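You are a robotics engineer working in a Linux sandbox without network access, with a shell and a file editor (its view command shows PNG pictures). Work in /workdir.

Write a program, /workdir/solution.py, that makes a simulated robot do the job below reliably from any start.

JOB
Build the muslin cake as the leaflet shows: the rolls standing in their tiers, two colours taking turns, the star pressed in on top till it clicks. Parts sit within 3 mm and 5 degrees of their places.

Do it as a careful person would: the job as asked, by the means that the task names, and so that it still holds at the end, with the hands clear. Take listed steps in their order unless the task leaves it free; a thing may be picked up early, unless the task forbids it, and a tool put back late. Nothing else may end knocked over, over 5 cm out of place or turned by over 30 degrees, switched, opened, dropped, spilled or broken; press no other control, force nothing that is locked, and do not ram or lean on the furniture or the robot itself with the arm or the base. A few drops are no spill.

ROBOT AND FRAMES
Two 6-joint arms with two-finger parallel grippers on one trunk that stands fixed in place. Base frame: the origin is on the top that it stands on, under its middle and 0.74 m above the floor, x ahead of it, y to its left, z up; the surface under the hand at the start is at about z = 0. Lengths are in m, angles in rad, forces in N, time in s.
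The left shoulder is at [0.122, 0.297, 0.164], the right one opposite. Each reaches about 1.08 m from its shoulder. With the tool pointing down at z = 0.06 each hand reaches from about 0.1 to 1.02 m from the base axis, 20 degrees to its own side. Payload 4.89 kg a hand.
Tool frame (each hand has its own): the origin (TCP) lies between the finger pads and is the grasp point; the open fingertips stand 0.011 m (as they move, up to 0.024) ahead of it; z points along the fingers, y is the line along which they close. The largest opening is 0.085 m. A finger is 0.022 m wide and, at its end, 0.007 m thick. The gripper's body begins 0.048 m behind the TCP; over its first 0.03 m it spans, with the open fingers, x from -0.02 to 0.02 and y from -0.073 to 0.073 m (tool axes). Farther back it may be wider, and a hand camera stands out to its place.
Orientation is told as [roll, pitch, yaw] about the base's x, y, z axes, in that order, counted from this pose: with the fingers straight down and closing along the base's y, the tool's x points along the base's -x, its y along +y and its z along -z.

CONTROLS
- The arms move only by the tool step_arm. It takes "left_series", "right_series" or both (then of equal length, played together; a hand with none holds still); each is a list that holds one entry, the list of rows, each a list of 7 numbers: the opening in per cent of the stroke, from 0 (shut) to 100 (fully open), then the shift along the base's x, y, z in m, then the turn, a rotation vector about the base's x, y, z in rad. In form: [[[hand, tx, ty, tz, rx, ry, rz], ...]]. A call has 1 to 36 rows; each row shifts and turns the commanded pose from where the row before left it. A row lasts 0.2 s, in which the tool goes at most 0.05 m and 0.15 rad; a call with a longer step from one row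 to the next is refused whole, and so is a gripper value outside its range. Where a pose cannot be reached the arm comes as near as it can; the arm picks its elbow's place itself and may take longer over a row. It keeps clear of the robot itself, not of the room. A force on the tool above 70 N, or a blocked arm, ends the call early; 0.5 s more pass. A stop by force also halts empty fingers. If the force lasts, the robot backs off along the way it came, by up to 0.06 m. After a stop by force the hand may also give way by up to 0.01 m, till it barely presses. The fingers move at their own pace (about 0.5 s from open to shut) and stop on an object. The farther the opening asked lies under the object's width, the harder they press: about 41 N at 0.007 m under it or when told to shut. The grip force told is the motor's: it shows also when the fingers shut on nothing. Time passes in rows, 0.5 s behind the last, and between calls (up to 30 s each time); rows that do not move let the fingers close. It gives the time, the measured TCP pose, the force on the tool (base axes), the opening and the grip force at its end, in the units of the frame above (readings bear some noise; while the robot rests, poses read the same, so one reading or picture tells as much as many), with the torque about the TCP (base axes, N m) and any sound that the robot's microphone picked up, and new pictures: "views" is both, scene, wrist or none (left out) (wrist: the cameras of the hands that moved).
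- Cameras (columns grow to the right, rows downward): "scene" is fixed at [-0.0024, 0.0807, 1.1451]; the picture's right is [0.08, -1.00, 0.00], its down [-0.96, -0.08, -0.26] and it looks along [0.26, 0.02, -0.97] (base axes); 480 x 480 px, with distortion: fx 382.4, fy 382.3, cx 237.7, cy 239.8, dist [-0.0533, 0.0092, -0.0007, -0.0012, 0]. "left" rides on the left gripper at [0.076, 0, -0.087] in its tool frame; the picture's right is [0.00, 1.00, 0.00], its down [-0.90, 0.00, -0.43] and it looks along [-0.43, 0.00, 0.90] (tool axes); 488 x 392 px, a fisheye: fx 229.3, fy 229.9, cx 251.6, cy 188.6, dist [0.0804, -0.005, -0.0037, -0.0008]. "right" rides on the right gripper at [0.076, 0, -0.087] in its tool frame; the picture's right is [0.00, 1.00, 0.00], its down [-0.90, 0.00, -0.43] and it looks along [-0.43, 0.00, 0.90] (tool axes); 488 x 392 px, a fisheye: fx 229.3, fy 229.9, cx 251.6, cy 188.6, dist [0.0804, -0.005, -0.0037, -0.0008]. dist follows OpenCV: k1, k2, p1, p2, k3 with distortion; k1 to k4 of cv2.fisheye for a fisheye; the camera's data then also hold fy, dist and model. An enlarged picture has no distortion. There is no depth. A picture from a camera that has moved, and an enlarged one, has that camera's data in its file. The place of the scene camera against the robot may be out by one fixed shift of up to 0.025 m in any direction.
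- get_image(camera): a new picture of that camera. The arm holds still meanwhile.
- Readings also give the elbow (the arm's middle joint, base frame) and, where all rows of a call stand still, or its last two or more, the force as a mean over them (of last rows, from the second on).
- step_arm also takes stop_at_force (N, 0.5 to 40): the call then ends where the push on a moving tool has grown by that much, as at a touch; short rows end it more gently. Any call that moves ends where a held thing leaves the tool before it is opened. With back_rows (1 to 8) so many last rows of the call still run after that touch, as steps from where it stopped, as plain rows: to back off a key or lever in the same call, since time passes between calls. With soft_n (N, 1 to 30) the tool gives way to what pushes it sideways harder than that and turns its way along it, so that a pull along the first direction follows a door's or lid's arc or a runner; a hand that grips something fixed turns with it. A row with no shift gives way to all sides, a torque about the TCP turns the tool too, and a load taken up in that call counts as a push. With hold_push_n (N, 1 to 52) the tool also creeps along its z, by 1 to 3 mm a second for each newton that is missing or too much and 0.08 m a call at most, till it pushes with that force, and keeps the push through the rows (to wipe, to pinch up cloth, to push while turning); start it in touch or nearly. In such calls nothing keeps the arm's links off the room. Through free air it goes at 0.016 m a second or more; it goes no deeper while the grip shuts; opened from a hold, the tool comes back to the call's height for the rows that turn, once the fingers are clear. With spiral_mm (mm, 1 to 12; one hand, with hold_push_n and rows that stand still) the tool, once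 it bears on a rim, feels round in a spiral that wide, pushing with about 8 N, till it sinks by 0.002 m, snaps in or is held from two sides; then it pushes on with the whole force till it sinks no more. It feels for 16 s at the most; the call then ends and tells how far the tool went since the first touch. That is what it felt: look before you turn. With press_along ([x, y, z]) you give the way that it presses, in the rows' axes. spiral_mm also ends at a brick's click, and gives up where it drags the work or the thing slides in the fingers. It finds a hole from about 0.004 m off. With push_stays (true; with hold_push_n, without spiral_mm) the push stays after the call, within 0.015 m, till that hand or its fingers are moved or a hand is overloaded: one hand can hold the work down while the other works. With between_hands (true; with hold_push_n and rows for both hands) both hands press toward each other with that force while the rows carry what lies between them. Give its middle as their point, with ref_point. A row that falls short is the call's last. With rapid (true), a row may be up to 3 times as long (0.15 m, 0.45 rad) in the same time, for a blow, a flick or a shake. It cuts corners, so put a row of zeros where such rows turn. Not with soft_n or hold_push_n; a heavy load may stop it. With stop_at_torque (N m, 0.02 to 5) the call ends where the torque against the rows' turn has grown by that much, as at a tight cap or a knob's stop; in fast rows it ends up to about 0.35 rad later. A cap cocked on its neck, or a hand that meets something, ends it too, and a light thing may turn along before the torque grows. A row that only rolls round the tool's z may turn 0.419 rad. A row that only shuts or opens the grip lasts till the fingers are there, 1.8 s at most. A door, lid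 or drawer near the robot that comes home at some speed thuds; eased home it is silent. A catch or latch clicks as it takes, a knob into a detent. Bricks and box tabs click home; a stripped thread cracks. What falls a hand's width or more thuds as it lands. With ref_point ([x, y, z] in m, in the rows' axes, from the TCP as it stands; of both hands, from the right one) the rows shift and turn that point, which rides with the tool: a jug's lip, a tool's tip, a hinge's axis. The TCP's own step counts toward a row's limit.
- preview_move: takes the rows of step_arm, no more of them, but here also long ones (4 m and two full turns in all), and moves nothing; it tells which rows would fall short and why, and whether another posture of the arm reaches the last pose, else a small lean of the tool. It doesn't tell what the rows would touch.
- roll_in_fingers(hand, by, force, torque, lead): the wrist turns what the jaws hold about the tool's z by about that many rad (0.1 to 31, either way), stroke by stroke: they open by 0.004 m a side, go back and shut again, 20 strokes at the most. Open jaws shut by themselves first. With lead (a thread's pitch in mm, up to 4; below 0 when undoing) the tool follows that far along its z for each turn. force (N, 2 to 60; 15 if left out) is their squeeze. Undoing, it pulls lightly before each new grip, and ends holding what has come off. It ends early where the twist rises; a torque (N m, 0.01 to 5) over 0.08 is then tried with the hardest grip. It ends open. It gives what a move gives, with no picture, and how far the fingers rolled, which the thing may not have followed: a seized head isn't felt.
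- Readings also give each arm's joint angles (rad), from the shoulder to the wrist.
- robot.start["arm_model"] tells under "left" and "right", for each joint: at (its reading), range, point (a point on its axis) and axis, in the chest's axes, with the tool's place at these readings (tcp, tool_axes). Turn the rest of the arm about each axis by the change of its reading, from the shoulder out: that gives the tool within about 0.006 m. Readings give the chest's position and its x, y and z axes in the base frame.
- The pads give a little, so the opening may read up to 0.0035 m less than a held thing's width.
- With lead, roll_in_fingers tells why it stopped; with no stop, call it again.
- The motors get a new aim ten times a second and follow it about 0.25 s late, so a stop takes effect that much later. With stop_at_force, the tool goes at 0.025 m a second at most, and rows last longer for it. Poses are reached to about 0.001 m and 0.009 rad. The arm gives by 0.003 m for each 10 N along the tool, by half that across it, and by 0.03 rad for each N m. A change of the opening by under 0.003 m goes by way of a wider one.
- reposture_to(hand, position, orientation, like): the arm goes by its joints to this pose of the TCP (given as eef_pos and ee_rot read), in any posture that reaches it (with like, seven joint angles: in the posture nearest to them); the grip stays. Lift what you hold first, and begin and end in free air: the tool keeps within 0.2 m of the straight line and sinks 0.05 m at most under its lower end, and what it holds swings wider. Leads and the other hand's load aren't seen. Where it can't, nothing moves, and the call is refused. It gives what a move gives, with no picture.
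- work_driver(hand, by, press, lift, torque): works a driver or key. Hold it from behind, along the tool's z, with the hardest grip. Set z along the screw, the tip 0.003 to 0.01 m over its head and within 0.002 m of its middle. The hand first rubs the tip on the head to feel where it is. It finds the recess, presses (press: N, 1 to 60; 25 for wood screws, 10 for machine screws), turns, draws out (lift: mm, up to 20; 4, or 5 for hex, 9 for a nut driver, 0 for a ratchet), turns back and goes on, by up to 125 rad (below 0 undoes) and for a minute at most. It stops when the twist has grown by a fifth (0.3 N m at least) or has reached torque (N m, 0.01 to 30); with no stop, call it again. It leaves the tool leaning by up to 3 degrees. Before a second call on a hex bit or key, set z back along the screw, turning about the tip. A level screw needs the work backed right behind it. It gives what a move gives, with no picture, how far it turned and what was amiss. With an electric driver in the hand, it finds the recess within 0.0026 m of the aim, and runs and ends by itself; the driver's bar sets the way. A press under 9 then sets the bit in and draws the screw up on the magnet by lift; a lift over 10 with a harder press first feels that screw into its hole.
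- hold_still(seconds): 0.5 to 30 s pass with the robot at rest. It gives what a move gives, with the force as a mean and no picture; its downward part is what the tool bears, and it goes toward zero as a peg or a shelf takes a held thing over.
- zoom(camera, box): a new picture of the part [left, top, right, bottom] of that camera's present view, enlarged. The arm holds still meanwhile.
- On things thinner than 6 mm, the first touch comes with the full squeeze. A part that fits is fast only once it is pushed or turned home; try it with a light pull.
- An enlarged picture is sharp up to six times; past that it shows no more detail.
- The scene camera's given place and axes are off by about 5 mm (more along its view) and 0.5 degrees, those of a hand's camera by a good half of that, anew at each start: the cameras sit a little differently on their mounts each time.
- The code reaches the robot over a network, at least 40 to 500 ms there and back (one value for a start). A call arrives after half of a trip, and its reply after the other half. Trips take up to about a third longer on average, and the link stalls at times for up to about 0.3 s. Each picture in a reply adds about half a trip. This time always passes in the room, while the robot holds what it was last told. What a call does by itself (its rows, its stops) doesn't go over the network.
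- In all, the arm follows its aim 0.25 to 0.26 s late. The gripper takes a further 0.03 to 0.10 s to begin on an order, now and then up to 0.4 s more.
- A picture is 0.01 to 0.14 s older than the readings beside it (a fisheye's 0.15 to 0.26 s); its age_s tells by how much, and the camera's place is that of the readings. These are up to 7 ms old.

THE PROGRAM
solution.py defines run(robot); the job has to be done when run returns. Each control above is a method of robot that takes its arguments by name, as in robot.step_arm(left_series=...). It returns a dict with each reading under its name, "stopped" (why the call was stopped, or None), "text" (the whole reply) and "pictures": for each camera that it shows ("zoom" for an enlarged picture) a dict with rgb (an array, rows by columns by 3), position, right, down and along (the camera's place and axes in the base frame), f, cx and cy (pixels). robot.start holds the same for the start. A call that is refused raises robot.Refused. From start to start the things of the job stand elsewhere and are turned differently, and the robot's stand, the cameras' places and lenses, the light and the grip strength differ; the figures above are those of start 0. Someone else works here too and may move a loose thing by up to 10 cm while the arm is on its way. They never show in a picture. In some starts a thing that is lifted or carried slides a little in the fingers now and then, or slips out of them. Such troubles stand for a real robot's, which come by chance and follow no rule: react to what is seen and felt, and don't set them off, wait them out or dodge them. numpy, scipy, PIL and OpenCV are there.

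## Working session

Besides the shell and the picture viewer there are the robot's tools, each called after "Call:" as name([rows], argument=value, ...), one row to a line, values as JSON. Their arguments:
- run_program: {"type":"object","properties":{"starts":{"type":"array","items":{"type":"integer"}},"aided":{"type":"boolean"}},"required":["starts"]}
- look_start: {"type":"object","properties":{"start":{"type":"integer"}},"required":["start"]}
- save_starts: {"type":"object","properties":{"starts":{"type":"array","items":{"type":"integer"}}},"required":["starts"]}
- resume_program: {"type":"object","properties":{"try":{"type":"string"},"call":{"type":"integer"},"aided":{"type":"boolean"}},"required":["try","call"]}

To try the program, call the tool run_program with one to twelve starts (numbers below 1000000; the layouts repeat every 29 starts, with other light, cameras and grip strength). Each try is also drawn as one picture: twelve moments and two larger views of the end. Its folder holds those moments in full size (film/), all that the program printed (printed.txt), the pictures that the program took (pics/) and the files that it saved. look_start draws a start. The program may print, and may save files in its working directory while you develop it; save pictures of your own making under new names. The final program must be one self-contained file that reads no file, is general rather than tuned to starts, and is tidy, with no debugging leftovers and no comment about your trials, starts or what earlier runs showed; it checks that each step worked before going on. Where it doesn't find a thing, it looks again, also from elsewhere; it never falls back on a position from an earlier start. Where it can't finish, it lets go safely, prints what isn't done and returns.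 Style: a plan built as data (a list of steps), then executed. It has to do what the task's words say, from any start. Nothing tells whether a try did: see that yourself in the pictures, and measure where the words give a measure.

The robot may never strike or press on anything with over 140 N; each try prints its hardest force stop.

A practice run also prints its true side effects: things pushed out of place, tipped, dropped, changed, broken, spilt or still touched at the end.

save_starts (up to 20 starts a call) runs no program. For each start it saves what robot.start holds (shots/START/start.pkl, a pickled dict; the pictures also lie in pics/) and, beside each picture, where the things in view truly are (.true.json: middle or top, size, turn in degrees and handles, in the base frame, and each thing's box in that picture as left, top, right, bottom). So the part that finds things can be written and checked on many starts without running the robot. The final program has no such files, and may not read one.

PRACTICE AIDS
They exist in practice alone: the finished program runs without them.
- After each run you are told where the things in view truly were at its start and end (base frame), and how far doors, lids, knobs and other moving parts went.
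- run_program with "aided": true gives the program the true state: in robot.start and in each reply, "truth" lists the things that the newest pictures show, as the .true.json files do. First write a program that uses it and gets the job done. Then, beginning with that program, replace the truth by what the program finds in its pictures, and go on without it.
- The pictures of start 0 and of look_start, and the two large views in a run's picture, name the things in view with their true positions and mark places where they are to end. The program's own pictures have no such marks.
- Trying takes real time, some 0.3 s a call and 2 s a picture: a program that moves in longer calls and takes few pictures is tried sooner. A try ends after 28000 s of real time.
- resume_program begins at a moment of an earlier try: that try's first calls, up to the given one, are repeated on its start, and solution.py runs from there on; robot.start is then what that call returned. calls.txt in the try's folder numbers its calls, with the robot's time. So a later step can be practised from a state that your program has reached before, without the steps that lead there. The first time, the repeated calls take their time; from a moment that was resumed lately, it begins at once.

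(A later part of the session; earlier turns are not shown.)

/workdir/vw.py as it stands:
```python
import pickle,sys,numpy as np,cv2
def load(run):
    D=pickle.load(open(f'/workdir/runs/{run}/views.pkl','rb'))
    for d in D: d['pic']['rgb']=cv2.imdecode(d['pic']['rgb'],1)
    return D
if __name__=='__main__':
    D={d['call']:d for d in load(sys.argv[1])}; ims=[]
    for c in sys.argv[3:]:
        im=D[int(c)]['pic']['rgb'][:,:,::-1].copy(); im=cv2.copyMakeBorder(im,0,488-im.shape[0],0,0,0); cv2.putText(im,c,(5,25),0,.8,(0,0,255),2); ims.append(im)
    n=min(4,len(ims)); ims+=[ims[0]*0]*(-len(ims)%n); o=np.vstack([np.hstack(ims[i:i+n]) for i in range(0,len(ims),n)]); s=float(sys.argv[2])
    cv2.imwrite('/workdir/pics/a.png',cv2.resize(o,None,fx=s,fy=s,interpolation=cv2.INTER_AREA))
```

```bash
cd /workdir && cat src/60_room.py src/50_arm.py
```

```text
# ------------------------------------------------------------------ the room

PARKINGS = [(1.6, 0.42, 0.42), (2.5, 0.28, 0.5), (0.8, 0.26, 0.52), (0.0, 0.24, 0.55)]
# By how much the berths may shrink, step by step, for a way that must be gone.
GIVES = (0.0, 0.006, 0.012)


class Clearance:
    """Tells how much room one arm has to spare in a pose, with the other standing as given."""

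    def __init__(self, room, arm, parking=None, without=None, give=0.0, grown=False):
        other = room.other(arm)
        self.room, self.arm, self.give = room, arm, give
        self.other = other.body(parking or other.pose)
        self.pillars = np.vstack([room.pillars(without), room.clutter])
        self.span = room.grown_span(arm) if grown else room.span(arm)

    def room_gap(self, body):
        x, y, z, radius = body.T
        low, high = body.min(0) - 0.16, body.max(0) + 0.16
        near = self.pillars[((self.pillars[:, :2] > low[:2]) & (self.pillars[:, :2] < high[:2])).all(1)
                            & (self.pillars[:, 3] > low[2])]
        gaps = [(self.room.wall - x - radius).min(), pillar_gap(body, near) if len(near) else 1.0]
        for edge, middle, _ in self.room.leaflets:
            face = z * np.cos(LEAFLET_SLOPE) - (x - edge) * np.sin(LEAFLET_SLOPE)
            sides = abs(y - middle) - LEAFLET_WIDTH / 2 - 0.005
            gaps.append((np.max([face, sides, z - LEAFLET_LENGTH * np.sin(LEAFLET_SLOPE)], 0) - radius).min() - 0.006)
        return min(gaps)

    def __call__(self, pose, opening=STROKE, berth=WIDE_BERTH, load=None):
        """The least of all gaps, less what each should be; load is given as balls in the tool frame."""
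        links = self.arm.links(pose)
        if links is None or not self.span[0] <= self.arm.facing_in(pose) <= self.span[1]:
            return -1.0
        hand = carried(hand_balls(opening), pose)
        lowest = (hand[:, 2] - hand[:, 3]).min()
        if load is not None:
            hand = np.vstack([hand, carried(load, pose)])
        moving = np.vstack([hand, links[1]])
        gaps = (self.room_gap(np.vstack(links)[3:]) - LINK_BERTH, ball_gap(moving, MAST) - 0.005,
                ball_gap(hand, links[0]) - 0.022, ball_gap(hand, self.arm.column) - 0.015,
                ball_gap(moving, self.other[:4]) - 0.02,
                ball_gap(np.vstack([moving, links[0]]), self.other[4:]) - 0.045)
        guard = min(apart(pose.p, arm.base) for arm in self.room.arms) - FOOT_GUARD
        return min(lowest - 0.002, guard, self.room_gap(hand) - berth, min(gaps) + self.give)


class Room:
    """What is known to stand where, and the ways of the arms through it."""

    def __init__(self, robot):
        self.arms = [Arm(robot, "left"), Arm(robot, "right")]
        self.loose, self.doubtful, self.cake, self.leaflets = [], [], [], []
        self.clutter = np.zeros((0, 4))
        self.wall = max(0.66, *(arm.p[0] + 0.07 for arm in self.arms))

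    def other(self, arm):
        return self.arms[arm is self.arms[0]]

    def pillars(self, without=None):
        """Upright cylinders round the parts, and round all that may be one."""
        things = [thing for thing in self.loose + self.doubtful + self.cake if thing is not without]
        return np.reshape([pillar for thing in things for pillar in thing.pillars()], (-1, 4))

    def span(self, arm):
        """The bearings between which an arm can turn without its shoulder meeting a tall part."""
        pillars = self.pillars()
        return arm.swivel(arm.facing_in(arm.pose), pillars[pillars[:, 3] > UNDER_SHOULDER])

    def grown_span(self, arm):
        """The bearings that will be left to an arm that works at the finished cake."""
        if not self.cake:
            return self.span(arm)
        middle = self.cake[0].foot
        ends = arm.swivel(wrap(arm.facing(middle)), [[*middle[:2], BOARD.rim_in, 1.0]])
        return np.clip(ends, *self.span(arm))

    def view(self, arm, picture, without=None):
        robot = np.vstack([MAST] + [each.body(each.pose) for each in self.arms])
        parts = self.cake + [each.held for each in self.arms if each.load and each.load is not without]
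        return View(picture, arm.mount, arm.tint, robot, [part for part in parts if part is not without])

    def look(self, arm):
        return self.view(arm, arm.picture())

    def zoom(self, arm, centre, radius, without=None):
        """An enlarged view of a ball of the room; the part to be measured is not taken to hide anything."""
        outline = circle(centre, radius, View(arm.camera()).axes[:, 2], 12)
        return self.view(arm, arm.picture(outline), without)

    def ways(self, arm, goal, start=None, load=None, without=None, give=0.0):
        """Free ways to a pose, the plainest first: up, across and down, if need be with a detour."""
        clearance, start, load = Clearance(self, arm, None, without, give), start or arm.pose, load or arm.load
        load = load.balls() if load else None

        def free(poses, berth, least=0.0):
            halves = [Pose((a.p + b.p) / 2, a.yaw + wrap(b.yaw - a.yaw) / 2, (a.lean + b.lean) / 2)
                      for a, b in zip(poses, poses[1:])]
            return all(clearance(pose, arm.opening, berth, load) >= least for pose in poses + halves)

        least = min(0.0, *(clearance(pose, arm.opening, NARROW_BERTH, load) - 0.002 for pose in (start, goal)))
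        for stops in self.routes(arm, start, goal) if clearance(goal, arm.opening, NARROW_BERTH) > -0.02 else ():
            up, down = straight(start, stops[0]), straight(stops[-1], goal)
            if free(up, NARROW_BERTH, least) and free(down, NARROW_BERTH, least):
                over = [pose for a, b in zip(stops, stops[1:]) for pose in arm.swing(a, b)]
                if free(over, WIDE_BERTH - give, max(least, -0.01)):
                    yield (up if abs(stops[0].p[2] - start.p[2]) > 1e-3 else []) + over + (
                        down if abs(stops[-1].p[2] - goal.p[2]) > 1e-3 else [])

    @staticmethod
    def routes(arm, start, goal):
        """The corners of ways to try: level ones, then ones by way of points spread over the arm's range."""
        high = max(start.p[2], goal.p[2])
        for z in np.arange(high, max(high + 0.01, 0.46), 0.03):
            yield [start.at_height(z), goal.at_height(z)]
        first, last = (-arm.side * arm.facing_in(pose) for pose in (start, goal))
        for share, reach, z, rise, fall in Halton(5, scramble=False).random(60)[1:]:
            via = arm.station(first + share * (last - first), 0.26 + 0.3 * reach, 0.24 + 0.24 * z)
            yield [start.at_height(start.p[2] + rise * (via.p[2] - start.p[2])), via,
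                   goal.at_height(goal.p[2] + fall * (via.p[2] - goal.p[2]))]

    def try_travel(self, arm, goal, gives=GIVES[:1]):
        """Moves an arm to a pose by a free way; tells whether it came there."""
        for _ in range(3):
            if arm.is_at(goal):
                break
            ways = (way for give in gives for way in itertools.islice(self.ways(arm, goal, give=give), 8))
            way = next(filter(arm.allowed, ways), None)
            if way is None:
                break
            if not arm.follow(way) and arm.reply["stopped"]:
                raise Setback(f"the {arm.name} arm was stopped: {arm.reply['stopped']}", arm.p)
        return arm.is_at(goal)

    def travel(self, arm, goal):
        if not self.try_travel(arm, goal, GIVES):
            raise Setback(f"the {arm.name} arm has no free way")

    def parkings(self, arm):
        """Where an arm may wait, the best place first."""
        low, high = sorted(-arm.side * np.array(self.span(arm)))
        first, last = sorted(-arm.side * np.array(self.grown_span(arm)))
        return [arm.station(np.clip(np.clip(outward, first + 0.05, last - 0.05), low + 0.05, high - 0.05), reach, z)
                for outward, reach, z in PARKINGS]

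    def park(self, arm):
        return any(self.try_travel(arm, parking, GIVES) for parking in self.parkings(arm))

    def make_way(self, arm, parking):
        """Parks the other arm as given, if need be after this one; tells whether that could be done."""
        other = self.other(arm)
        return self.try_travel(other, parking) or (self.park(arm) and self.try_travel(other, parking, GIVES))

    def free_spots(self, arm, thing):
        """Places where an arm could set a part down, those with much room near the cake first."""
        clearance = Clearance(self, arm, without=thing)
        middle, ys = self.cake[0].foot, [part.foot[1] for part in self.loose + self.cake]
        keep_off = [(middle, BOARD.radius + 0.07), (thing.middle, 0.08), (MAST[0], 0.17)]
        keep_off += [(each.base, 0.245 + thing.shape.radius) for each in self.arms]
        spots = []
        for spot in itertools.product(np.arange(0.14, 0.52, 0.02), np.arange(min(*ys, -0.3), max(*ys, 0.3), 0.02), [0]):
            if (all(apart(spot, place) > distance for place, distance in keep_off) and apart(spot, arm.base) < 0.85
                    and clearance.span[0] < arm.facing(spot) < clearance.span[1]):
                gap = clearance.room_gap(np.array([[*spot[:2], 0.01, thing.shape.radius]]))
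                cost = apart(spot, middle) + 0.3 * apart(spot, thing.middle) - 5 * min(gap, 0.06)
                spots += [(cost, spot)] * bool(gap > 0.025)
        return [np.array(spot) for _, spot in sorted(spots)]


# ------------------------------------------------------------------- moving

ROW_SHIFT, ROW_TURN, MOST_ROWS = 0.04, 0.14, 36
TUCKED = 0.3
TOUCH = 3.0


def eased(rows):
    """Shares of a way, row by row, with a gentle start and end."""
    if rows <= 1:
        return np.ones(1)
    steps = np.r_[0.4, np.ones(int(np.ceil(max(rows - 1.4, 0)))), 0.7, 0.3]
    return np.cumsum(steps) / steps.sum()


def straight(a, b, pace=ROW_SHIFT):
    """Poses row by row from a to b."""
    swing, tip = wrap(b.yaw - a.yaw), b.lean - a.lean
    rows = max(np.linalg.norm(b.p - a.p) / pace, np.hypot(swing, tip) / ROW_TURN)
    return [Pose(a.p + s * (b.p - a.p), a.yaw + s * swing, a.lean + s * tip) for s in eased(rows)]


class Arm(Kinematics):
    """Moves one arm and reads its sensors."""

    def __init__(self, robot, name):
        super().__init__(robot.start, name)
        self.robot, self.name = robot, name
        self.lens = robot.start["pictures"][name]
        self.mount, self.tint = np.zeros(6), np.ones(3)
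        self.opening = STROKE
        self.load, self.heard = None, ""
        self.read(robot.start)
        self.aim_p, self.aim_axes = self.p, self.axes

    def read(self, reply):
        self.reply = reply
        self.p = np.array(reply[self.name + "_eef_pos"])
        self.axes = Rotation.from_euler("xyz", reply[self.name + "_ee_rot"]).as_matrix() @ FINGERS_DOWN
        self.width = reply[self.name + "_width"]
        self.force = np.array(reply[self.name + "_force"])
        self.heard += str(reply.get("heard", ""))

    @property
    def held(self):
        """The part in the hand, as it stands in the room."""
        return self.load.held_in(self.p, self.axes)

    @property
    def pose(self):
        across, closing, along = self.aim_axes.T
        return Pose(self.aim_p, np.arctan2(-closing[0], closing[1]), np.arctan2(across[2], -along[2]))

    def is_at(self, pose):
        return np.linalg.norm(self.p - pose.p) < 0.004 and np.linalg.norm(turn_between(self.axes, pose.axes)) < 0.03

    def rows(self, poses):
        p, axes, rows = self.aim_p, self.aim_axes, []
        for pose in poses:
            row = [100 * self.opening / STROKE, *(pose.p - p), *turn_between(axes, pose.axes)]
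            rows.append([float(value) for value in row])
            p, axes = pose.p, pose.axes
        return {self.name + "_series": [rows]}

    def follow(self, poses, **options):
        """Goes through the poses; tells whether it came to the last one."""
        for first in range(0, len(poses), MOST_ROWS):
            part = poses[first:first + MOST_ROWS]
            self.read(self.robot.step_arm(**self.rows(part), **options))
            self.aim_p, self.aim_axes = part[-1].p, part[-1].axes
            astray = (self.reply["stopped"] or np.linalg.norm(self.p - self.aim_p) > 0.0035
                      or np.linalg.norm(turn_between(self.axes, self.aim_axes)) > 0.03)
            if astray:
                self.aim_p, self.aim_axes = self.p, self.axes
            if self.load and self.width < self.opening + 0.002:
                lost, self.load = self.held, None
                raise Setback(f"the {lost} slipped out of the fingers", lost.foot)
            if astray:
                return False
        return True

    def go(self, pose, pace=ROW_SHIFT, **options):
        """Moves straight to a pose; tells whether it came there."""
        for _ in range(3):
            if self.follow(straight(self.pose, pose, pace), **options):
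                return True
            if self.reply["stopped"]:
                break
        return False

    def feel(self, pose):
        """Moves straight to a pose, unless it touches something on the way."""
        return self.go(pose, 0.005, stop_at_force=TOUCH)

    def slide(self, by, force):
        """Moves by so much, giving way to what guides the tool aside, unless it lands on something."""
        self.follow(straight(self.pose, self.pose.shifted(by), 0.003), stop_at_force=force, soft_n=1.5)
        self.aim_p, self.aim_axes = self.p, self.axes

    def settle(self, pose, point, tolerance):
        """Corrects the aim till a point of the tool is over where this pose puts it."""
        for share in (0.9, 0.7, 0.5, 0.5):
            miss = (pose.p + pose.axes @ point - self.p - self.axes @ point) * [1, 1, 0]
            if np.linalg.norm(miss) < tolerance:
                break
            self.follow([self.pose.shifted(share * miss)])

    def set_opening(self, opening):
        self.opening = round(float(np.clip(opening, 0, STROKE)), 4)
        self.follow([self.pose])

    def allowed(self, poses):
        """Asks the robot whether it would follow this way."""
        picks = np.unique(np.linspace(0, len(poses) - 1, MOST_ROWS).round().astype(int))
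        try:
            reply = self.robot.preview_move(**self.rows([poses[i] for i in picks]))
        except self.robot.Refused:
            return True
        return "short" not in reply["text"]

    def swing(self, a, b):
        """Poses row by row from a to b: a straight line, but round the arm's own foot."""
        ends = []
        for pose in (a, b):
            facing = self.facing_in(pose)
            angle = facing + wrap(bearing(pose.p - self.base) - facing)
            ends.append([angle, apart(pose.p, self.base), pose.p[2],
                         facing + wrap(pose.yaw - facing) - angle, pose.lean])
        s = np.linspace(0, 1, 60)
        angle, radius, z, yaw, lean = np.linspace(*ends, len(s)).T
        arc = np.clip(abs(angle[-1] - angle[0]), 1e-4, 2.5)
        chord = np.sin(arc) / (np.sin((1 - s) * arc) / radius[0] + np.sin(s * arc) / radius[-1])
        radius = np.maximum(chord, np.minimum(radius, TUCKED))
        way = np.c_[self.base[0] + radius * np.cos(angle), self.base[1] + radius * np.sin(angle), z,
                    yaw + angle, lean]
        step = np.diff(way, axis=0)
        time = np.r_[0, np.cumsum(1e-6 + np.maximum(np.linalg.norm(step[:, :3], axis=1) / ROW_SHIFT,
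                                                    np.linalg.norm(step[:, 3:], axis=1) / ROW_TURN))]
        rows = np.column_stack([np.interp(eased(time[-1]) * time[-1], time, column) for column in way.T])
        return [Pose(row[:3], row[3], row[4]) for row in rows]

    def camera(self):
        """The view that the camera would have now, without taking a picture."""
        along, right = self.axes @ turn([0, -CAMERA_DIP, 0])[:, 2], self.axes[:, 1]
        return dict(self.lens, position=self.p + self.axes @ CAMERA, right=right, along=along,
                    down=np.cross(along, right))

    def picture(self, points=None):
        """A new picture: the whole view, or an enlarged one that takes in these points."""
        if points is None:
            return self.robot.get_image(camera=self.name)["pictures"][self.name]
        uv = View(self.camera(), self.mount).pixels(points).reshape(-1, 2)
        size = np.array(self.lens["rgb"].shape[1::-1])
        half = int(np.clip(np.ptp(uv, axis=0).max() / 2, 41, size.min() / 2 - 1))
        u, v = np.clip((uv.min(0) + uv.max(0)) / 2, half, size - half).astype(int).tolist()
        return self.robot.zoom(camera=self.name, box=[u - half, v - half, u + half, v + half])["pictures"]["zoom"]

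    def station(self, outward, reach, z, roll=0.0, lean=0.0):
        """A pose told from the arm's own foot, alike for both arms in the mirror."""
        facing = -self.side * outward
        return Pose(self.ahead(facing, reach, z), facing - self.side * roll, lean)

    def body(self, pose):
        """All of the arm's balls."""
        return np.vstack([self.column, carried(hand_balls(self.opening), pose), *(self.links(pose) or ())])
```

```bash
cd /workdir && for s in 64 69 73; do echo "=== $s"; grep -A400 'DROPPED star' runs/029_start$s/log.txt | grep ' pic \|fit_star\|SETB' | cut -c1-100 | head -22 | tr '\n' ';'; echo; done; ls runs/029_start64 runs/029_start64/film; tail -30 runs/029_start64/printed.txt | cut -c1-250
```

```text
=== 64
!! SETBACK ('the star slipped out of the fingers', array([0.36004132, 0.40405034, 0.25101129]));    pic 723 left wide;    pic 726 left wide;    pic 729 left wide;    pic 732 left wide;    pic 735 left zoom;    pic 738 left zoom;  fit_star <star [420.0, 286.6, 0.0] ax[0.0, 0.0] s0.23> -> None 1.3s ;    pic 741 left zoom;    pic 744 left zoom;  fit_star <star [366.6, 286.6, 10.1] ax[57.2, 0.0] s0.23> -> None 0.9s ;    pic 749 left wide;    pic 752 left wide;    pic 755 left wide;    pic 758 left wide;    pic 761 left wide;    pic 764 left wide;    pic 767 left wide;    pic 770 left wide;    pic 773 left wide;    pic 776 left wide;    pic 779 left wide;
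=== 69
!! SETBACK ('the star slipped out of the fingers', array([0.23587575, 0.17747472, 0.25003511]));    pic 707 left wide;    pic 710 left wide;    pic 713 left wide;    pic 716 left wide;    pic 719 left zoom;    pic 722 left zoom;  fit_star <star [240.9, 87.5, 0.0] ax[0.0, 0.0] s0.57> -> None 1.4s ;    pic 725 left zoom;    pic 728 left zoom;  fit_star <star [238.4, 102.5, 0.0] ax[0.0, 0.0] s0.29> -> None 1.4s ;    pic 731 left zoom;    pic 734 left zoom;  fit_star <star [187.4, 87.5, 10.1] ax[57.2, 0.0] s0.57> -> None 1.2s ;    pic 737 left zoom;    pic 740 left zoom;  fit_star <star [184.9, 102.5, 10.1] ax[57.2, 0.0] s0.29> -> None 1.3s ;    pic 746 left wide;    pic 749 left wide;    pic 752 left wide;    pic 755 left wide;    pic 758 left wide;
=== 73
!! SETBACK ('the star slipped out of the fingers', array([0.44617776, 0.40926226, 0.1728364 ]));    pic 760 left wide;    pic 763 left wide;    pic 766 left wide;    pic 769 left wide;    pic 772 left zoom;    pic 775 left zoom;  fit_star <star [446.2, 386.8, 0.0] ax[0.0, 0.0] s0.74> -> None 1.1s ;    pic 778 left zoom;    pic 781 left zoom;  fit_star <star [441.2, 391.8, 0.0] ax[0.0, 0.0] s0.22> -> None 1.1s ;    pic 784 left zoom;    pic 787 left zoom;  fit_star <star [392.7, 386.8, 10.1] ax[57.2, 0.0] s0.74> -> <star [393.9, 399.5, 9.9] ax[55.4, -14;  fit_star <star [442.3, 439.6, 10.1] ax[3.6, -57.1] s0.89> -> <star [442.3, 439.4, 9.8] ax[3.6, -57;    pic 791 left zoom;  fit_star <star [442.3, 439.4, 9.8] ax[3.6, -57.1] s0.90> -> None 0.6s ;!! SETBACK ('the star is not where it was', array([0.44561251, 0.38604503, 0.00628603]));    pic 796 left wide;    pic 799 left wide;    pic 802 left wide;    pic 805 left wide;
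runs/029_start64:
calls.txt
film
film.png
log.txt
pics
printed.txt
solution.py
views.pkl

runs/029_start64/film:
00_0s.png
01_64s.png
02_108s.png
03_199s.png
04_346s.png
05_483s.png
06_743s.png
07_966s.png
08_1191s.png
09_1477s.png
10_1726s.png
11_2085s.png
put the wide tier on the peg: the wide tier slipped out of the fingers
put the narrow tier on the peg: the narrow tier slipped out of the fingers
stand sock 1 (pink) in the narrow tier: the pink sock slipped out of the fingers
press the star in: the star slipped out of the fingers
press the star in: no gold star is in sight and reach
press the star in: no gold star is in sight and reach
press the star in: no gold star is in sight and reach
press the star in: no gold star is in sight and reach
press the star in: no gold star is in sight and reach
Not done: press the star in; take the hands clear
```

```bash
cd /workdir && python3 vw.py 029_start64 0.7 723 726 729 732 735 738 741 744 && cp pics/a.png pics/b.png && python3 vw.py 029_start69 0.7 707 710 713 716 719 722 731 734 && cp pics/a.png pics/c.png && python3 vw.py 029_start73 0.7 760 784 787 791
```

```text
(no output)
```

View /workdir/pics/b.png

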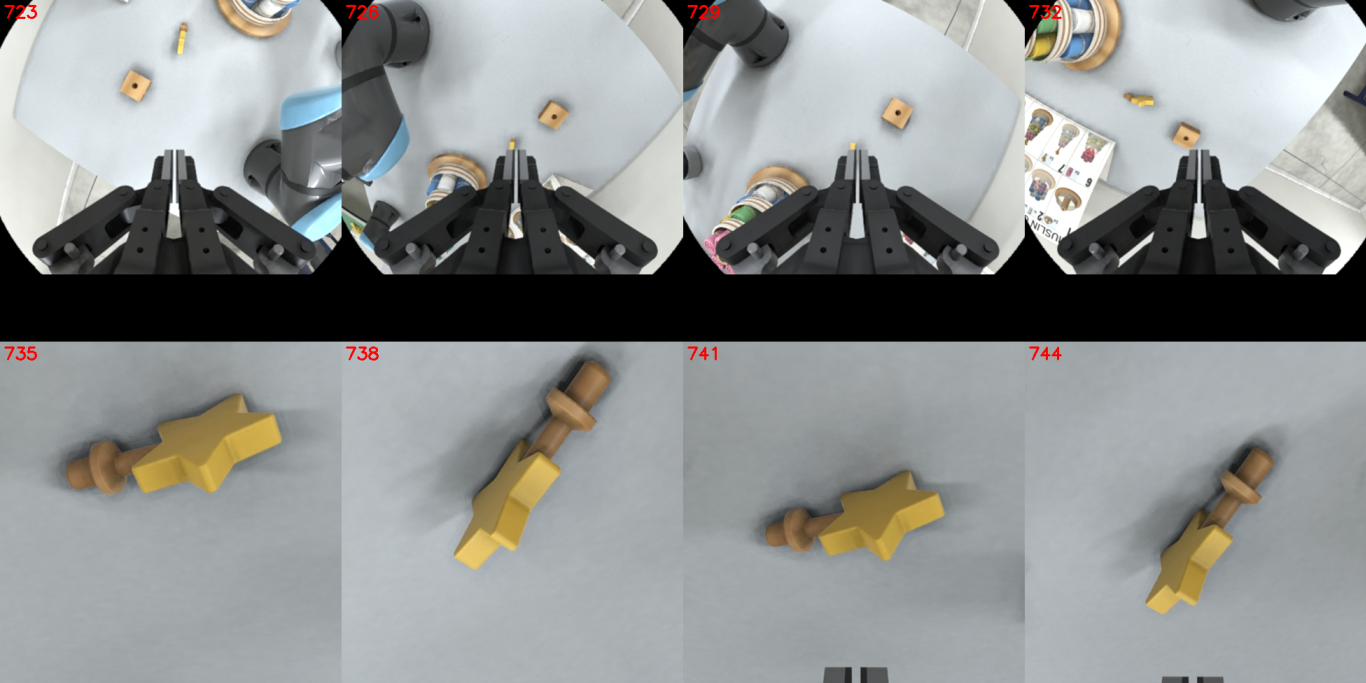

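View /workdir/pics/c.png

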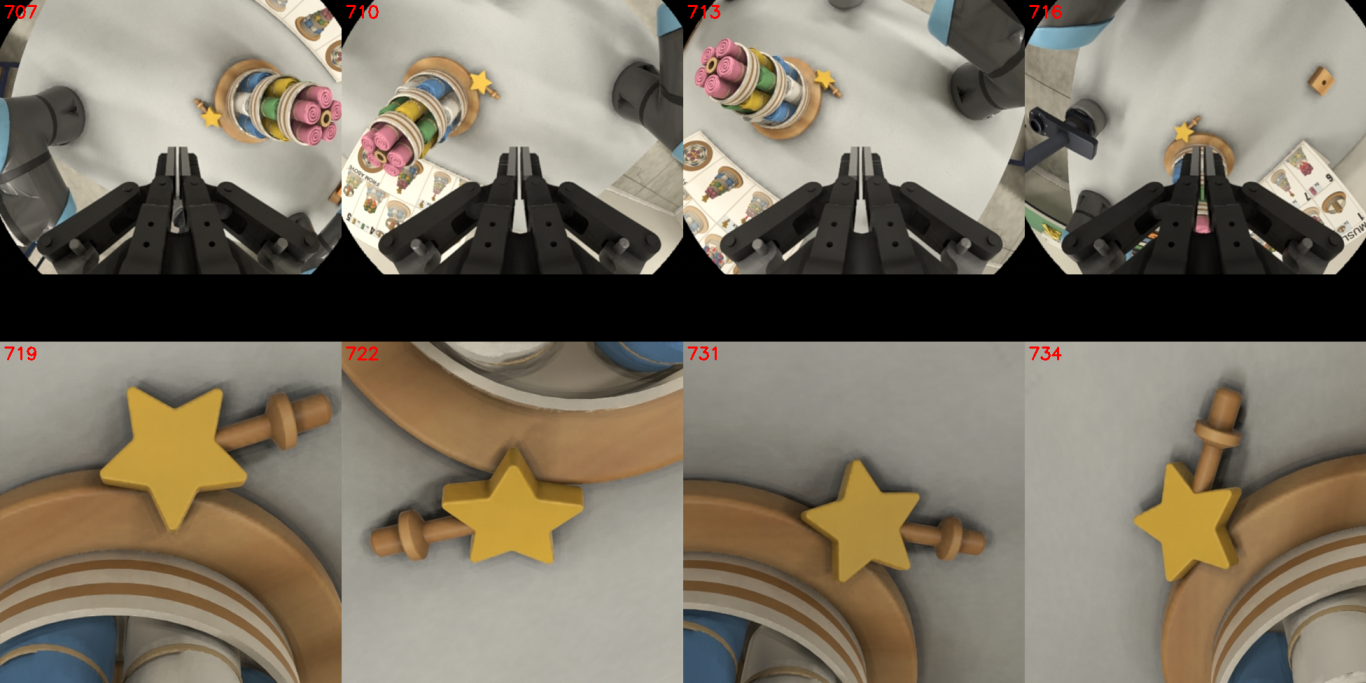

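View /workdir/pics/a.png

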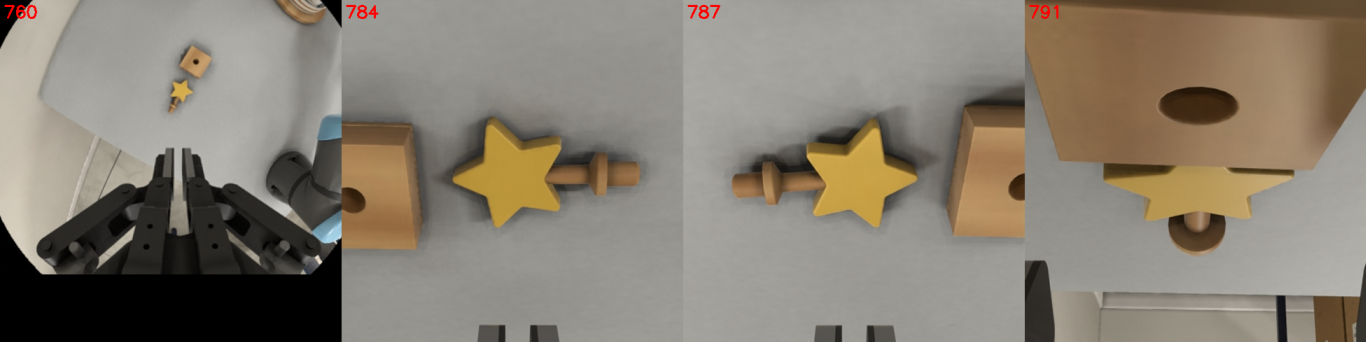

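```bash
cd /workdir && grep -A400 'DROPPED wide' runs/029_start61/log.txt | grep ' pic \|fit_\|SETB\|choose' | cut -c1-170 | head -30; for s in 71 59; do echo == $s; grep -A400 'DROPPED star' runs/029_start$s/log.txt | grep 'fit_\|SETB\|choose' | cut -c1-190 | head -14; done
```

```text
!! SETBACK ('the wide tier slipped out of the fingers', array([0.37187457, 0.23966115, 0.15309985]))
    pic 355 left wide
    pic 358 left wide
    pic 361 left wide
    pic 364 left wide
    pic 367 left zoom
  fit_roll <yellow face cloth [326.9, 179.7, 0.0] ax[0.0, 0.0] s0.54> -> None 0.0s 
    pic 368 left zoom
  fit_roll <yellow face cloth [324.4, 174.7, 0.0] ax[0.0, 0.0] s0.32> -> None 0.0s 
    pic 371 left zoom
  fit_lying_roll <yellow face cloth [297.9, 179.7, 16.5] ax[57.3, 0.0] s0.54> -> None 0.5s 
    pic 374 left zoom
  fit_lying_roll <yellow face cloth [297.9, 179.7, 16.5] ax[57.3, 0.0] s0.54> -> None 0.4s 
    pic 378 left zoom
  fit_lying_roll <yellow face cloth [297.9, 179.7, 16.5] ax[57.3, 0.0] s0.54> -> None 0.5s 
    pic 381 left zoom
  fit_lying_roll <yellow face cloth [309.9, 149.5, 16.5] ax[28.6, 49.6] s0.32> -> None 0.5s 
    pic 384 left zoom
  fit_lying_roll <yellow face cloth [309.9, 149.5, 16.5] ax[28.6, 49.6] s0.32> -> None 0.5s 
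    pic 387 left zoom
  fit_lying_roll <yellow face cloth [309.9, 149.5, 16.5] ax[28.6, 49.6] s0.32> -> None 0.4s 
    pic 392 left wide
    pic 395 left wide
    pic 398 left wide
    pic 401 left wide
    pic 406 right wide
    pic 409 right wide
    pic 412 right wide
    pic 415 right wide
    pic 418 right wide
== 71
!! SETBACK ('the star slipped out of the fingers', array([0.32681627, 0.33036303, 0.24841589]))
  fit_star <star [329.3, 342.9, 0.0] ax[0.0, 0.0] s0.68> -> <star [330.5, 341.2, 1.9] ax[0.0, 0.0] s0.90> 1.1s 
  choose -> (<star [330.5, 341.2, 1.9] ax[0.0, 0.0] s0.90>, M(11.2,left,park[181.6, -843.7, 420.0],P([330.5, 341.2, 67.1],2.07,0.00),(1.57, 0.0))) 0.1s 
  fit_star <star [330.5, 341.2, 1.9] ax[0.0, 0.0] s0.90> -> <star [330.4, 340.9, 1.9] ax[0.0, 0.0] s0.93> 0.5s 
  fit_tray <narrow tier [259.0, 89.0, 164.0] ax[0.0, 0.0] s0.00> -> <narrow tier [258.6, 87.3, 164.0] ax[0.0, 0.0] s0.89> 0.1s 
  fit_shifted_star <star [259.0, 168.9, 251.0] ax[-0.0, -0.0] s0.90> -> <star [259.0, 168.9, 250.5] ax[-0.0, -0.0] s0.88> 0.5s 
  fit_star <star [258.6, 87.3, 201.0] ax[0.0, 0.0] s0.00> -> <star [258.5, 87.6, 201.0] ax[0.0, 0.0] s0.93> 0.5s 
== 59
!! SETBACK ('the star slipped out of the fingers', array([0.50675385, 0.88988276, 0.13570232]))
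  fit_star <star [506.8, 887.4, 0.0] ax[0.0, 0.0] s0.68> -> <star [506.4, 888.1, 0.9] ax[0.0, 0.0] s0.93> 1.0s 
  choose -> (<star [506.4, 888.1, 0.9] ax[0.0, 0.0] s0.93>, M(10.7,left,park[181.7, -843.6, 420.0],P([506.4, 888.1, 66.1],2.52,0.00),(1.57, 0.0))) 0.1s 
  fit_star <star [506.4, 888.1, 0.9] ax[0.0, 0.0] s0.93> -> <star [506.7, 887.7, 0.9] ax[0.0, 0.0] s0.94> 0.6s 
  fit_tray <narrow tier [407.9, 482.2, 164.0] ax[0.0, 0.0] s0.00> -> <narrow tier [407.9, 482.1, 164.0] ax[0.0, 0.0] s0.94> 0.1s 
  fit_shifted_star <star [405.9, 561.0, 249.6] ax[0.2, 0.5] s0.93> -> <star [405.9, 561.0, 249.3] ax[0.2, 0.5] s0.86> 0.5s 
  fit_star <star [407.9, 482.1, 201.0] ax[0.0, 0.0] s0.00> -> <star [407.8, 481.2, 201.0] ax[0.0, 0.0] s0.93> 0.6s 
```

```bash
cd /workdir && cat src/10_body.py; cat mkx.sh
```

```text
"""Builds the muslin cake of the leaflet with two arms and their hand cameras."""
import itertools
from collections import Counter, namedtuple
from contextlib import suppress
from dataclasses import dataclass, replace
from functools import cache, cached_property

import cv2
import numpy as np
from scipy.ndimage import map_coordinates
from scipy.optimize import least_squares, minimize
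from scipy.spatial.transform import Rotation
from scipy.stats.qmc import Halton

# ----------------------------------------------------------------- geometry

UP = np.array([0.0, 0.0, 1.0])
FINGERS_DOWN = np.diag([-1.0, 1.0, -1.0])


class Setback(Exception):
    """Something did not go as meant; a new look at the place is due before the next try."""

    def __init__(self, reason, place=None):
        super().__init__(reason)
        self.place = place


def wrap(angle):
    return (angle + np.pi) % (2 * np.pi) - np.pi


def heading(angle):
    return np.array([np.cos(angle), np.sin(angle), 0.0])


def bearing(vector):
    return np.arctan2(vector[1], vector[0])


def apart(a, b):
    """Distance in the plane of the table."""
    return np.hypot(a[0] - b[0], a[1] - b[1])


def turn(rotvec):
    return cv2.Rodrigues(np.asarray(rotvec, float))[0]


def turn_between(old, new):
    return Rotation.from_matrix(new @ old.T).as_rotvec()


def across(axis):
    """Two directions square to an axis and to each other."""
    first = np.cross([0.0, 1.0, 0.0] if abs(axis[2]) > 0.7 else UP, axis)
    first /= np.linalg.norm(first)
    return first, np.cross(axis, first)


def circle(centre, radius, axis=UP, count=90):
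    angle = np.linspace(0, 2 * np.pi, count, endpoint=False)[:, None]
    u, v = across(axis)
    return centre + radius * (np.cos(angle) * u + np.sin(angle) * v)


def search_pattern(step):
    """Shifts that cover the plane round a point, the smallest first."""
    shifts = [step * (a * heading(0) + b * heading(np.pi / 3)) for a in range(-3, 4) for b in range(-3, 4)]
    return sorted(shifts, key=np.linalg.norm)[:31]


class Pose(namedtuple("Pose", "p yaw lean", defaults=(0.0,))):
    """Tool pose: fingers down, leaned about the closing line, then turned about the vertical."""

    @property
    def axes(self):
        c, s, cl, sl = np.cos(self.yaw), np.sin(self.yaw), np.cos(self.lean), np.sin(self.lean)
        return np.array([[-c * cl, -s, -c * sl], [-s * cl, c, -s * sl], [sl, 0.0, -cl]])

    def shifted(self, by):
        return self._replace(p=self.p + by)

    def backed(self, by):
        return self.shifted(-by * self.axes[:, 2])

    def at_height(self, z):
        return self._replace(p=np.array([self.p[0], self.p[1], z]))


def pose_with(local, world, yaw, lean=0.0):
    """The pose that brings a point of the tool frame to a point of the room."""
    return Pose(np.asarray(world) - Pose(0, yaw, lean).axes @ local, yaw, lean)


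# ---------------------------------------------------------------- the robot

STROKE = 0.0853
CAMERA = np.array([0.076, 0.0, -0.087])
CAMERA_DIP = 0.445
UPPER_ARM, FOREARM, SIDESTEP, WRIST, HAND = 0.425, 0.392, 0.134, 0.1, 0.242
UNDER_SHOULDER = 0.077
# The robot does not bring a TCP nearer than this to the axis of either arm's foot.
FOOT_GUARD = 0.122
WIDE_BERTH, NARROW_BERTH, LINK_BERTH = 0.022, 0.0015, 0.023


def fingertip(opening):
    """How far the fingertips stand ahead of the TCP."""
    return np.sqrt(0.0572 ** 2 - (opening / 2 - 0.005) ** 2) - 0.033


def balls(a, b, radius, count):
    """A rod as a row of balls (x, y, z, radius)."""
    a, b = np.asarray(a, float), np.asarray(b, float)
    return np.c_[a + np.linspace(0, 1, count)[:, None] * (b - a), np.full(count, radius)]


@cache
def hand_balls(opening):
    """Gripper and camera in the tool frame."""
    half, tip = opening / 2, fingertip(opening)
    rods = [balls([0, 0, -0.088], [0, 0, -0.14], 0.04, 3),
            balls([0.04, 0, -0.11], [0.082, 0, -0.1], 0.024, 3)]
    for s in (-1, 1):
        for x in (-0.0075, 0.0, 0.0075):
            rods.append(balls([x, s * (half + 0.0035), tip - 0.0035],
                              [x, s * (half + 0.0035), tip - 0.034], 0.004, 4))
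        for x in (-0.004, 0.004):
            rods.append(balls([x, s * (half + 0.0075), tip - 0.013],
                              [x, s * (half + 0.0075), tip - 0.034], 0.007, 3))
        rods.append(balls([0, s * (half + 0.014), tip - 0.05],
                          [0, s * (0.045 + half / 3), -0.068], 0.016, 3))
    return np.vstack(rods)


def carried(local, pose):
    return np.c_[pose.p + local[:, :3] @ pose.axes.T, local[:, 3]]


def ball_gap(a, b):
    distance = np.linalg.norm(a[:, None, :3] - b[None, :, :3], axis=2)
    return (distance - a[:, None, 3] - b[None, :, 3]).min()


def pillar_gap(a, pillars):
    """Least gap between balls and upright cylinders (x, y, radius, top)."""
    out = np.hypot(a[:, None, 0] - pillars[:, 0], a[:, None, 1] - pillars[:, 1]) - pillars[:, 2]
    over = a[:, None, 2] - pillars[:, 3]
    return (np.hypot(np.maximum(out, 0), np.maximum(over, 0)) - a[:, None, 3]).min()


MAST = np.vstack([balls([0, 0, 0.01], [0, 0, 0.1], 0.052, 4),
                  balls([0.045, 0, 0.11], [-0.11, 0, 0.11], 0.036, 6),
                  balls([-0.01, 0, 0.14], [-0.28, 0, 1.0], 0.03, 24)])


class Kinematics:
    """One arm in its working posture: elbow up, hand beyond the wrist."""

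    def __init__(self, start, name):
        self.side = 1.0 if name == "right" else -1.0
        self.base = np.add(start["chest position"], start["arm_model"][name]["point"][0])
        self.limits = np.array(start["arm_model"][name]["range"])
        self.column = balls(self.base * [1, 1, 0.1], self.base, 0.066, 4)

    def facing(self, p):
        """Bearing of the arm's plane when the wrist is over p."""
        offset = np.arcsin(SIDESTEP / max(apart(p, self.base), SIDESTEP))
        return bearing(p - self.base) - self.side * offset

    def facing_in(self, pose):
        return wrap(self.facing(pose.p - HAND * pose.axes[:, 2]))

    def shoulder(self, facing):
        """The shoulder's housing, which stands out sideways low over the table."""
        aside = self.side * heading(facing + np.pi / 2)
        return balls(self.base + 0.07 * aside, self.base + 0.15 * aside, 0.064, 3)

    def swivel(self, start, pillars):
        """How far the arm can turn either way from a bearing before its shoulder comes near these pillars."""
        pillars, ends = np.reshape(pillars, (-1, 4)), [-np.pi, np.pi]
        pillars = pillars[np.hypot(*(pillars[:, :2] - self.base[:2]).T) - pillars[:, 2] < 0.214 + LINK_BERTH]
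        for end, step in enumerate((-0.03, 0.03)) if len(pillars) else ():
            facing, least = start, min(LINK_BERTH, pillar_gap(self.shoulder(start), pillars) - 0.0005)
            while abs(facing) < np.pi and pillar_gap(self.shoulder(facing + step), pillars) > least:
                facing += step
            ends[end] = facing + step / 3
        return ends

    def ahead(self, facing, reach, z):
        """The point that lies so far out along the arm's plane."""
        aside = self.side * SIDESTEP * heading(facing + np.pi / 2)
        return self.base * [1, 1, 0] + reach * heading(facing) + aside + z * UP

    def links(self, pose):
        """Balls round the arm (near links, far links), or None where it cannot take the pose."""
        across, _, along = pose.axes.T
        last = pose.p - HAND * along
        if apart(last, self.base) < SIDESTEP + 0.03:
            return None
        facing = wrap(self.facing(last))
        out, aside = heading(facing), self.side * heading(facing + np.pi / 2)
        pitch = np.arctan2(-along @ out, -along[2])
        forward = np.cos(pitch) * out - np.sin(pitch) * UP
        wrist = last - WRIST * forward - 0.127 * aside
        r, h = (wrist - self.base) @ out, wrist[2] - self.base[2]
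        bend = (r * r + h * h - UPPER_ARM ** 2 - FOREARM ** 2) / (2 * UPPER_ARM * FOREARM)
        if not -0.955 < bend < 0.96 or abs(along @ aside) > 0.9:
            return None
        bend = np.arccos(bend)
        lift = np.arctan2(r, h) - np.arctan2(FOREARM * np.sin(bend), UPPER_ARM + FOREARM * np.cos(bend))
        roll = np.arctan2(self.side * across @ np.cross(along, forward), -across @ forward)
        joints = np.array([self.side * facing, lift, bend, lift + bend - pitch, -roll])
        low, high = self.limits[[0, 1, 3, 4, 6]].T
        if (joints < low + 0.08).any() or (joints > high - 0.08).any():
            return None
        elbow = self.base + UPPER_ARM * (np.sin(lift) * out + np.cos(lift) * UP)
        near = np.vstack([self.shoulder(facing), balls(self.base + 0.138 * aside, elbow + 0.138 * aside, 0.056, 9)[1:]])
        far = np.vstack([balls(wrist - 0.02 * aside, wrist + 0.127 * aside, 0.044, 4),
                         balls(last - 0.12 * forward, last, 0.044, 4),
                         balls(last - 0.02 * along, last + 0.1 * along, 0.044, 4),
                         balls(elbow + 0.15 * aside, elbow, 0.062, 4),
                         balls(elbow, wrist, 0.046, 9)[1:-1]])
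        return near, far
#!/bin/sh
# mkx.sh x.py start:run ... -> solution.py = lib + experiment + dev wrapper
cd /workdir && ./build.sh && x=$1 && shift && python3 - "$x" "$@" <<'P'
import sys,known
d='{'+','.join(a.split(':')[0]+':'+known.src(a.split(':')[1]) for a in sys.argv[2:])+'}'
open('solution.py','w').write(open('lib.py').read()+known.PRE+'DATA='+d+'\n'+open(sys.argv[1]).read()+open('dev.py').read())
P
```

```bash
cd /workdir; python3 vw.py 029_start61 0.7 355 358 361 364 367 371 374 378; grep -B3 -A3 "wide tier is not where" runs/029_start61/log.txt | cut -c1-200 | head -24
```

```text
    mv 466 l 8 P([371.9, 242.2, 134.7],3.40,0.00) err [-1.1, -0.9, -0.7] [-1, 2, 0] F [0.0, -0.3, -0.3] w 48.5    
    pic 467 left zoom
  fit_tray <wide tier [371.9, 242.2, 0.0] ax[0.0, 0.0] s1.01> -> None 0.1s 
!! SETBACK ('the wide tier is not where it was', array([0.37187457, 0.24216115, 0.04025   ]))
    mv 468 l 1 P([371.9, 242.2, 134.7],-2.88,0.00) err [-1.1, -1.0, -0.5] [-1, 2, 0] F [-0.1, 0.6, -0.5] w 53.5    
    mv 469 l 14 P([371.9, 242.2, 194.7],-2.88,0.00) err [-0.6, -1.4, -0.5] [0, 0, 0] F [-0.9, -0.8, 0.1] w 53.5  stop_at_force   
    mv 471 l 8 P([330.9, 242.2, 259.3],-3.14,0.20) err [-0.8, -1.9, -2.0] [-3, -4, 3] F [-0.4, 0.6, -0.2] w 53.5    
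--
    mv 593 l 6 P([374.4, 239.7, 134.7],1.57,0.00) err [-2.4, 1.4, -0.6] [-7, -2, -7] F [0.3, -0.7, -0.3] w 48.2    
    pic 594 left zoom
  fit_tray <wide tier [374.4, 239.7, 0.0] ax[0.0, 0.0] s1.03> -> None 0.1s 
!! SETBACK ('the wide tier is not where it was', array([0.37437457, 0.23966115, 0.04025   ]))
    mv 595 l 1 P([374.4, 239.7, 134.7],1.57,0.00) err [-2.4, 1.3, -0.4] [-7, -1, 1] F [-0.1, 0.0, 0.4] w 53.6    
    mv 596 l 14 P([374.4, 239.7, 194.7],1.57,0.00) err [-0.6, 1.0, -1.3] [-7, -3, 1] F [-0.6, 0.3, 0.7] w 53.6  stop_at_force   
    mv 598 l 8 P([374.4, 280.7, 259.3],1.57,0.20) err [-0.9, 1.0, -1.8] [1, 0, -2] F [0.2, 0.3, 0.5] w 53.6    
--
    mv 715 l 6 P([371.9, 242.2, 134.7],1.57,0.00) err [-0.1, 0.6, -2.2] [-7, 5, 5] F [-0.3, -0.4, -0.3] w 48.6    
    pic 716 left zoom
  fit_tray <wide tier [371.9, 242.2, 0.0] ax[0.0, 0.0] s1.03> -> None 0.1s 
!! SETBACK ('the wide tier is not where it was', array([0.37187457, 0.24216115, 0.04025   ]))
    mv 717 l 1 P([371.9, 242.2, 134.7],1.57,0.00) err [-0.1, 0.6, -2.3] [-7, 2, 3] F [0.1, 0.5, -0.2] w 53.6    
    mv 718 l 14 P([371.9, 242.2, 194.7],1.57,0.00) err [-1.9, 0.8, -2.4] [-7, 2, 3] F [0.4, 0.2, -0.2] w 53.6  stop_at_force   
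    mv 720 l 8 P([371.9, 283.2, 259.3],1.57,0.20) err [-1.7, 2.1, -1.9] [-8, 0, 2] F [0.0, -0.8, 0.5] w 53.6    
--
```

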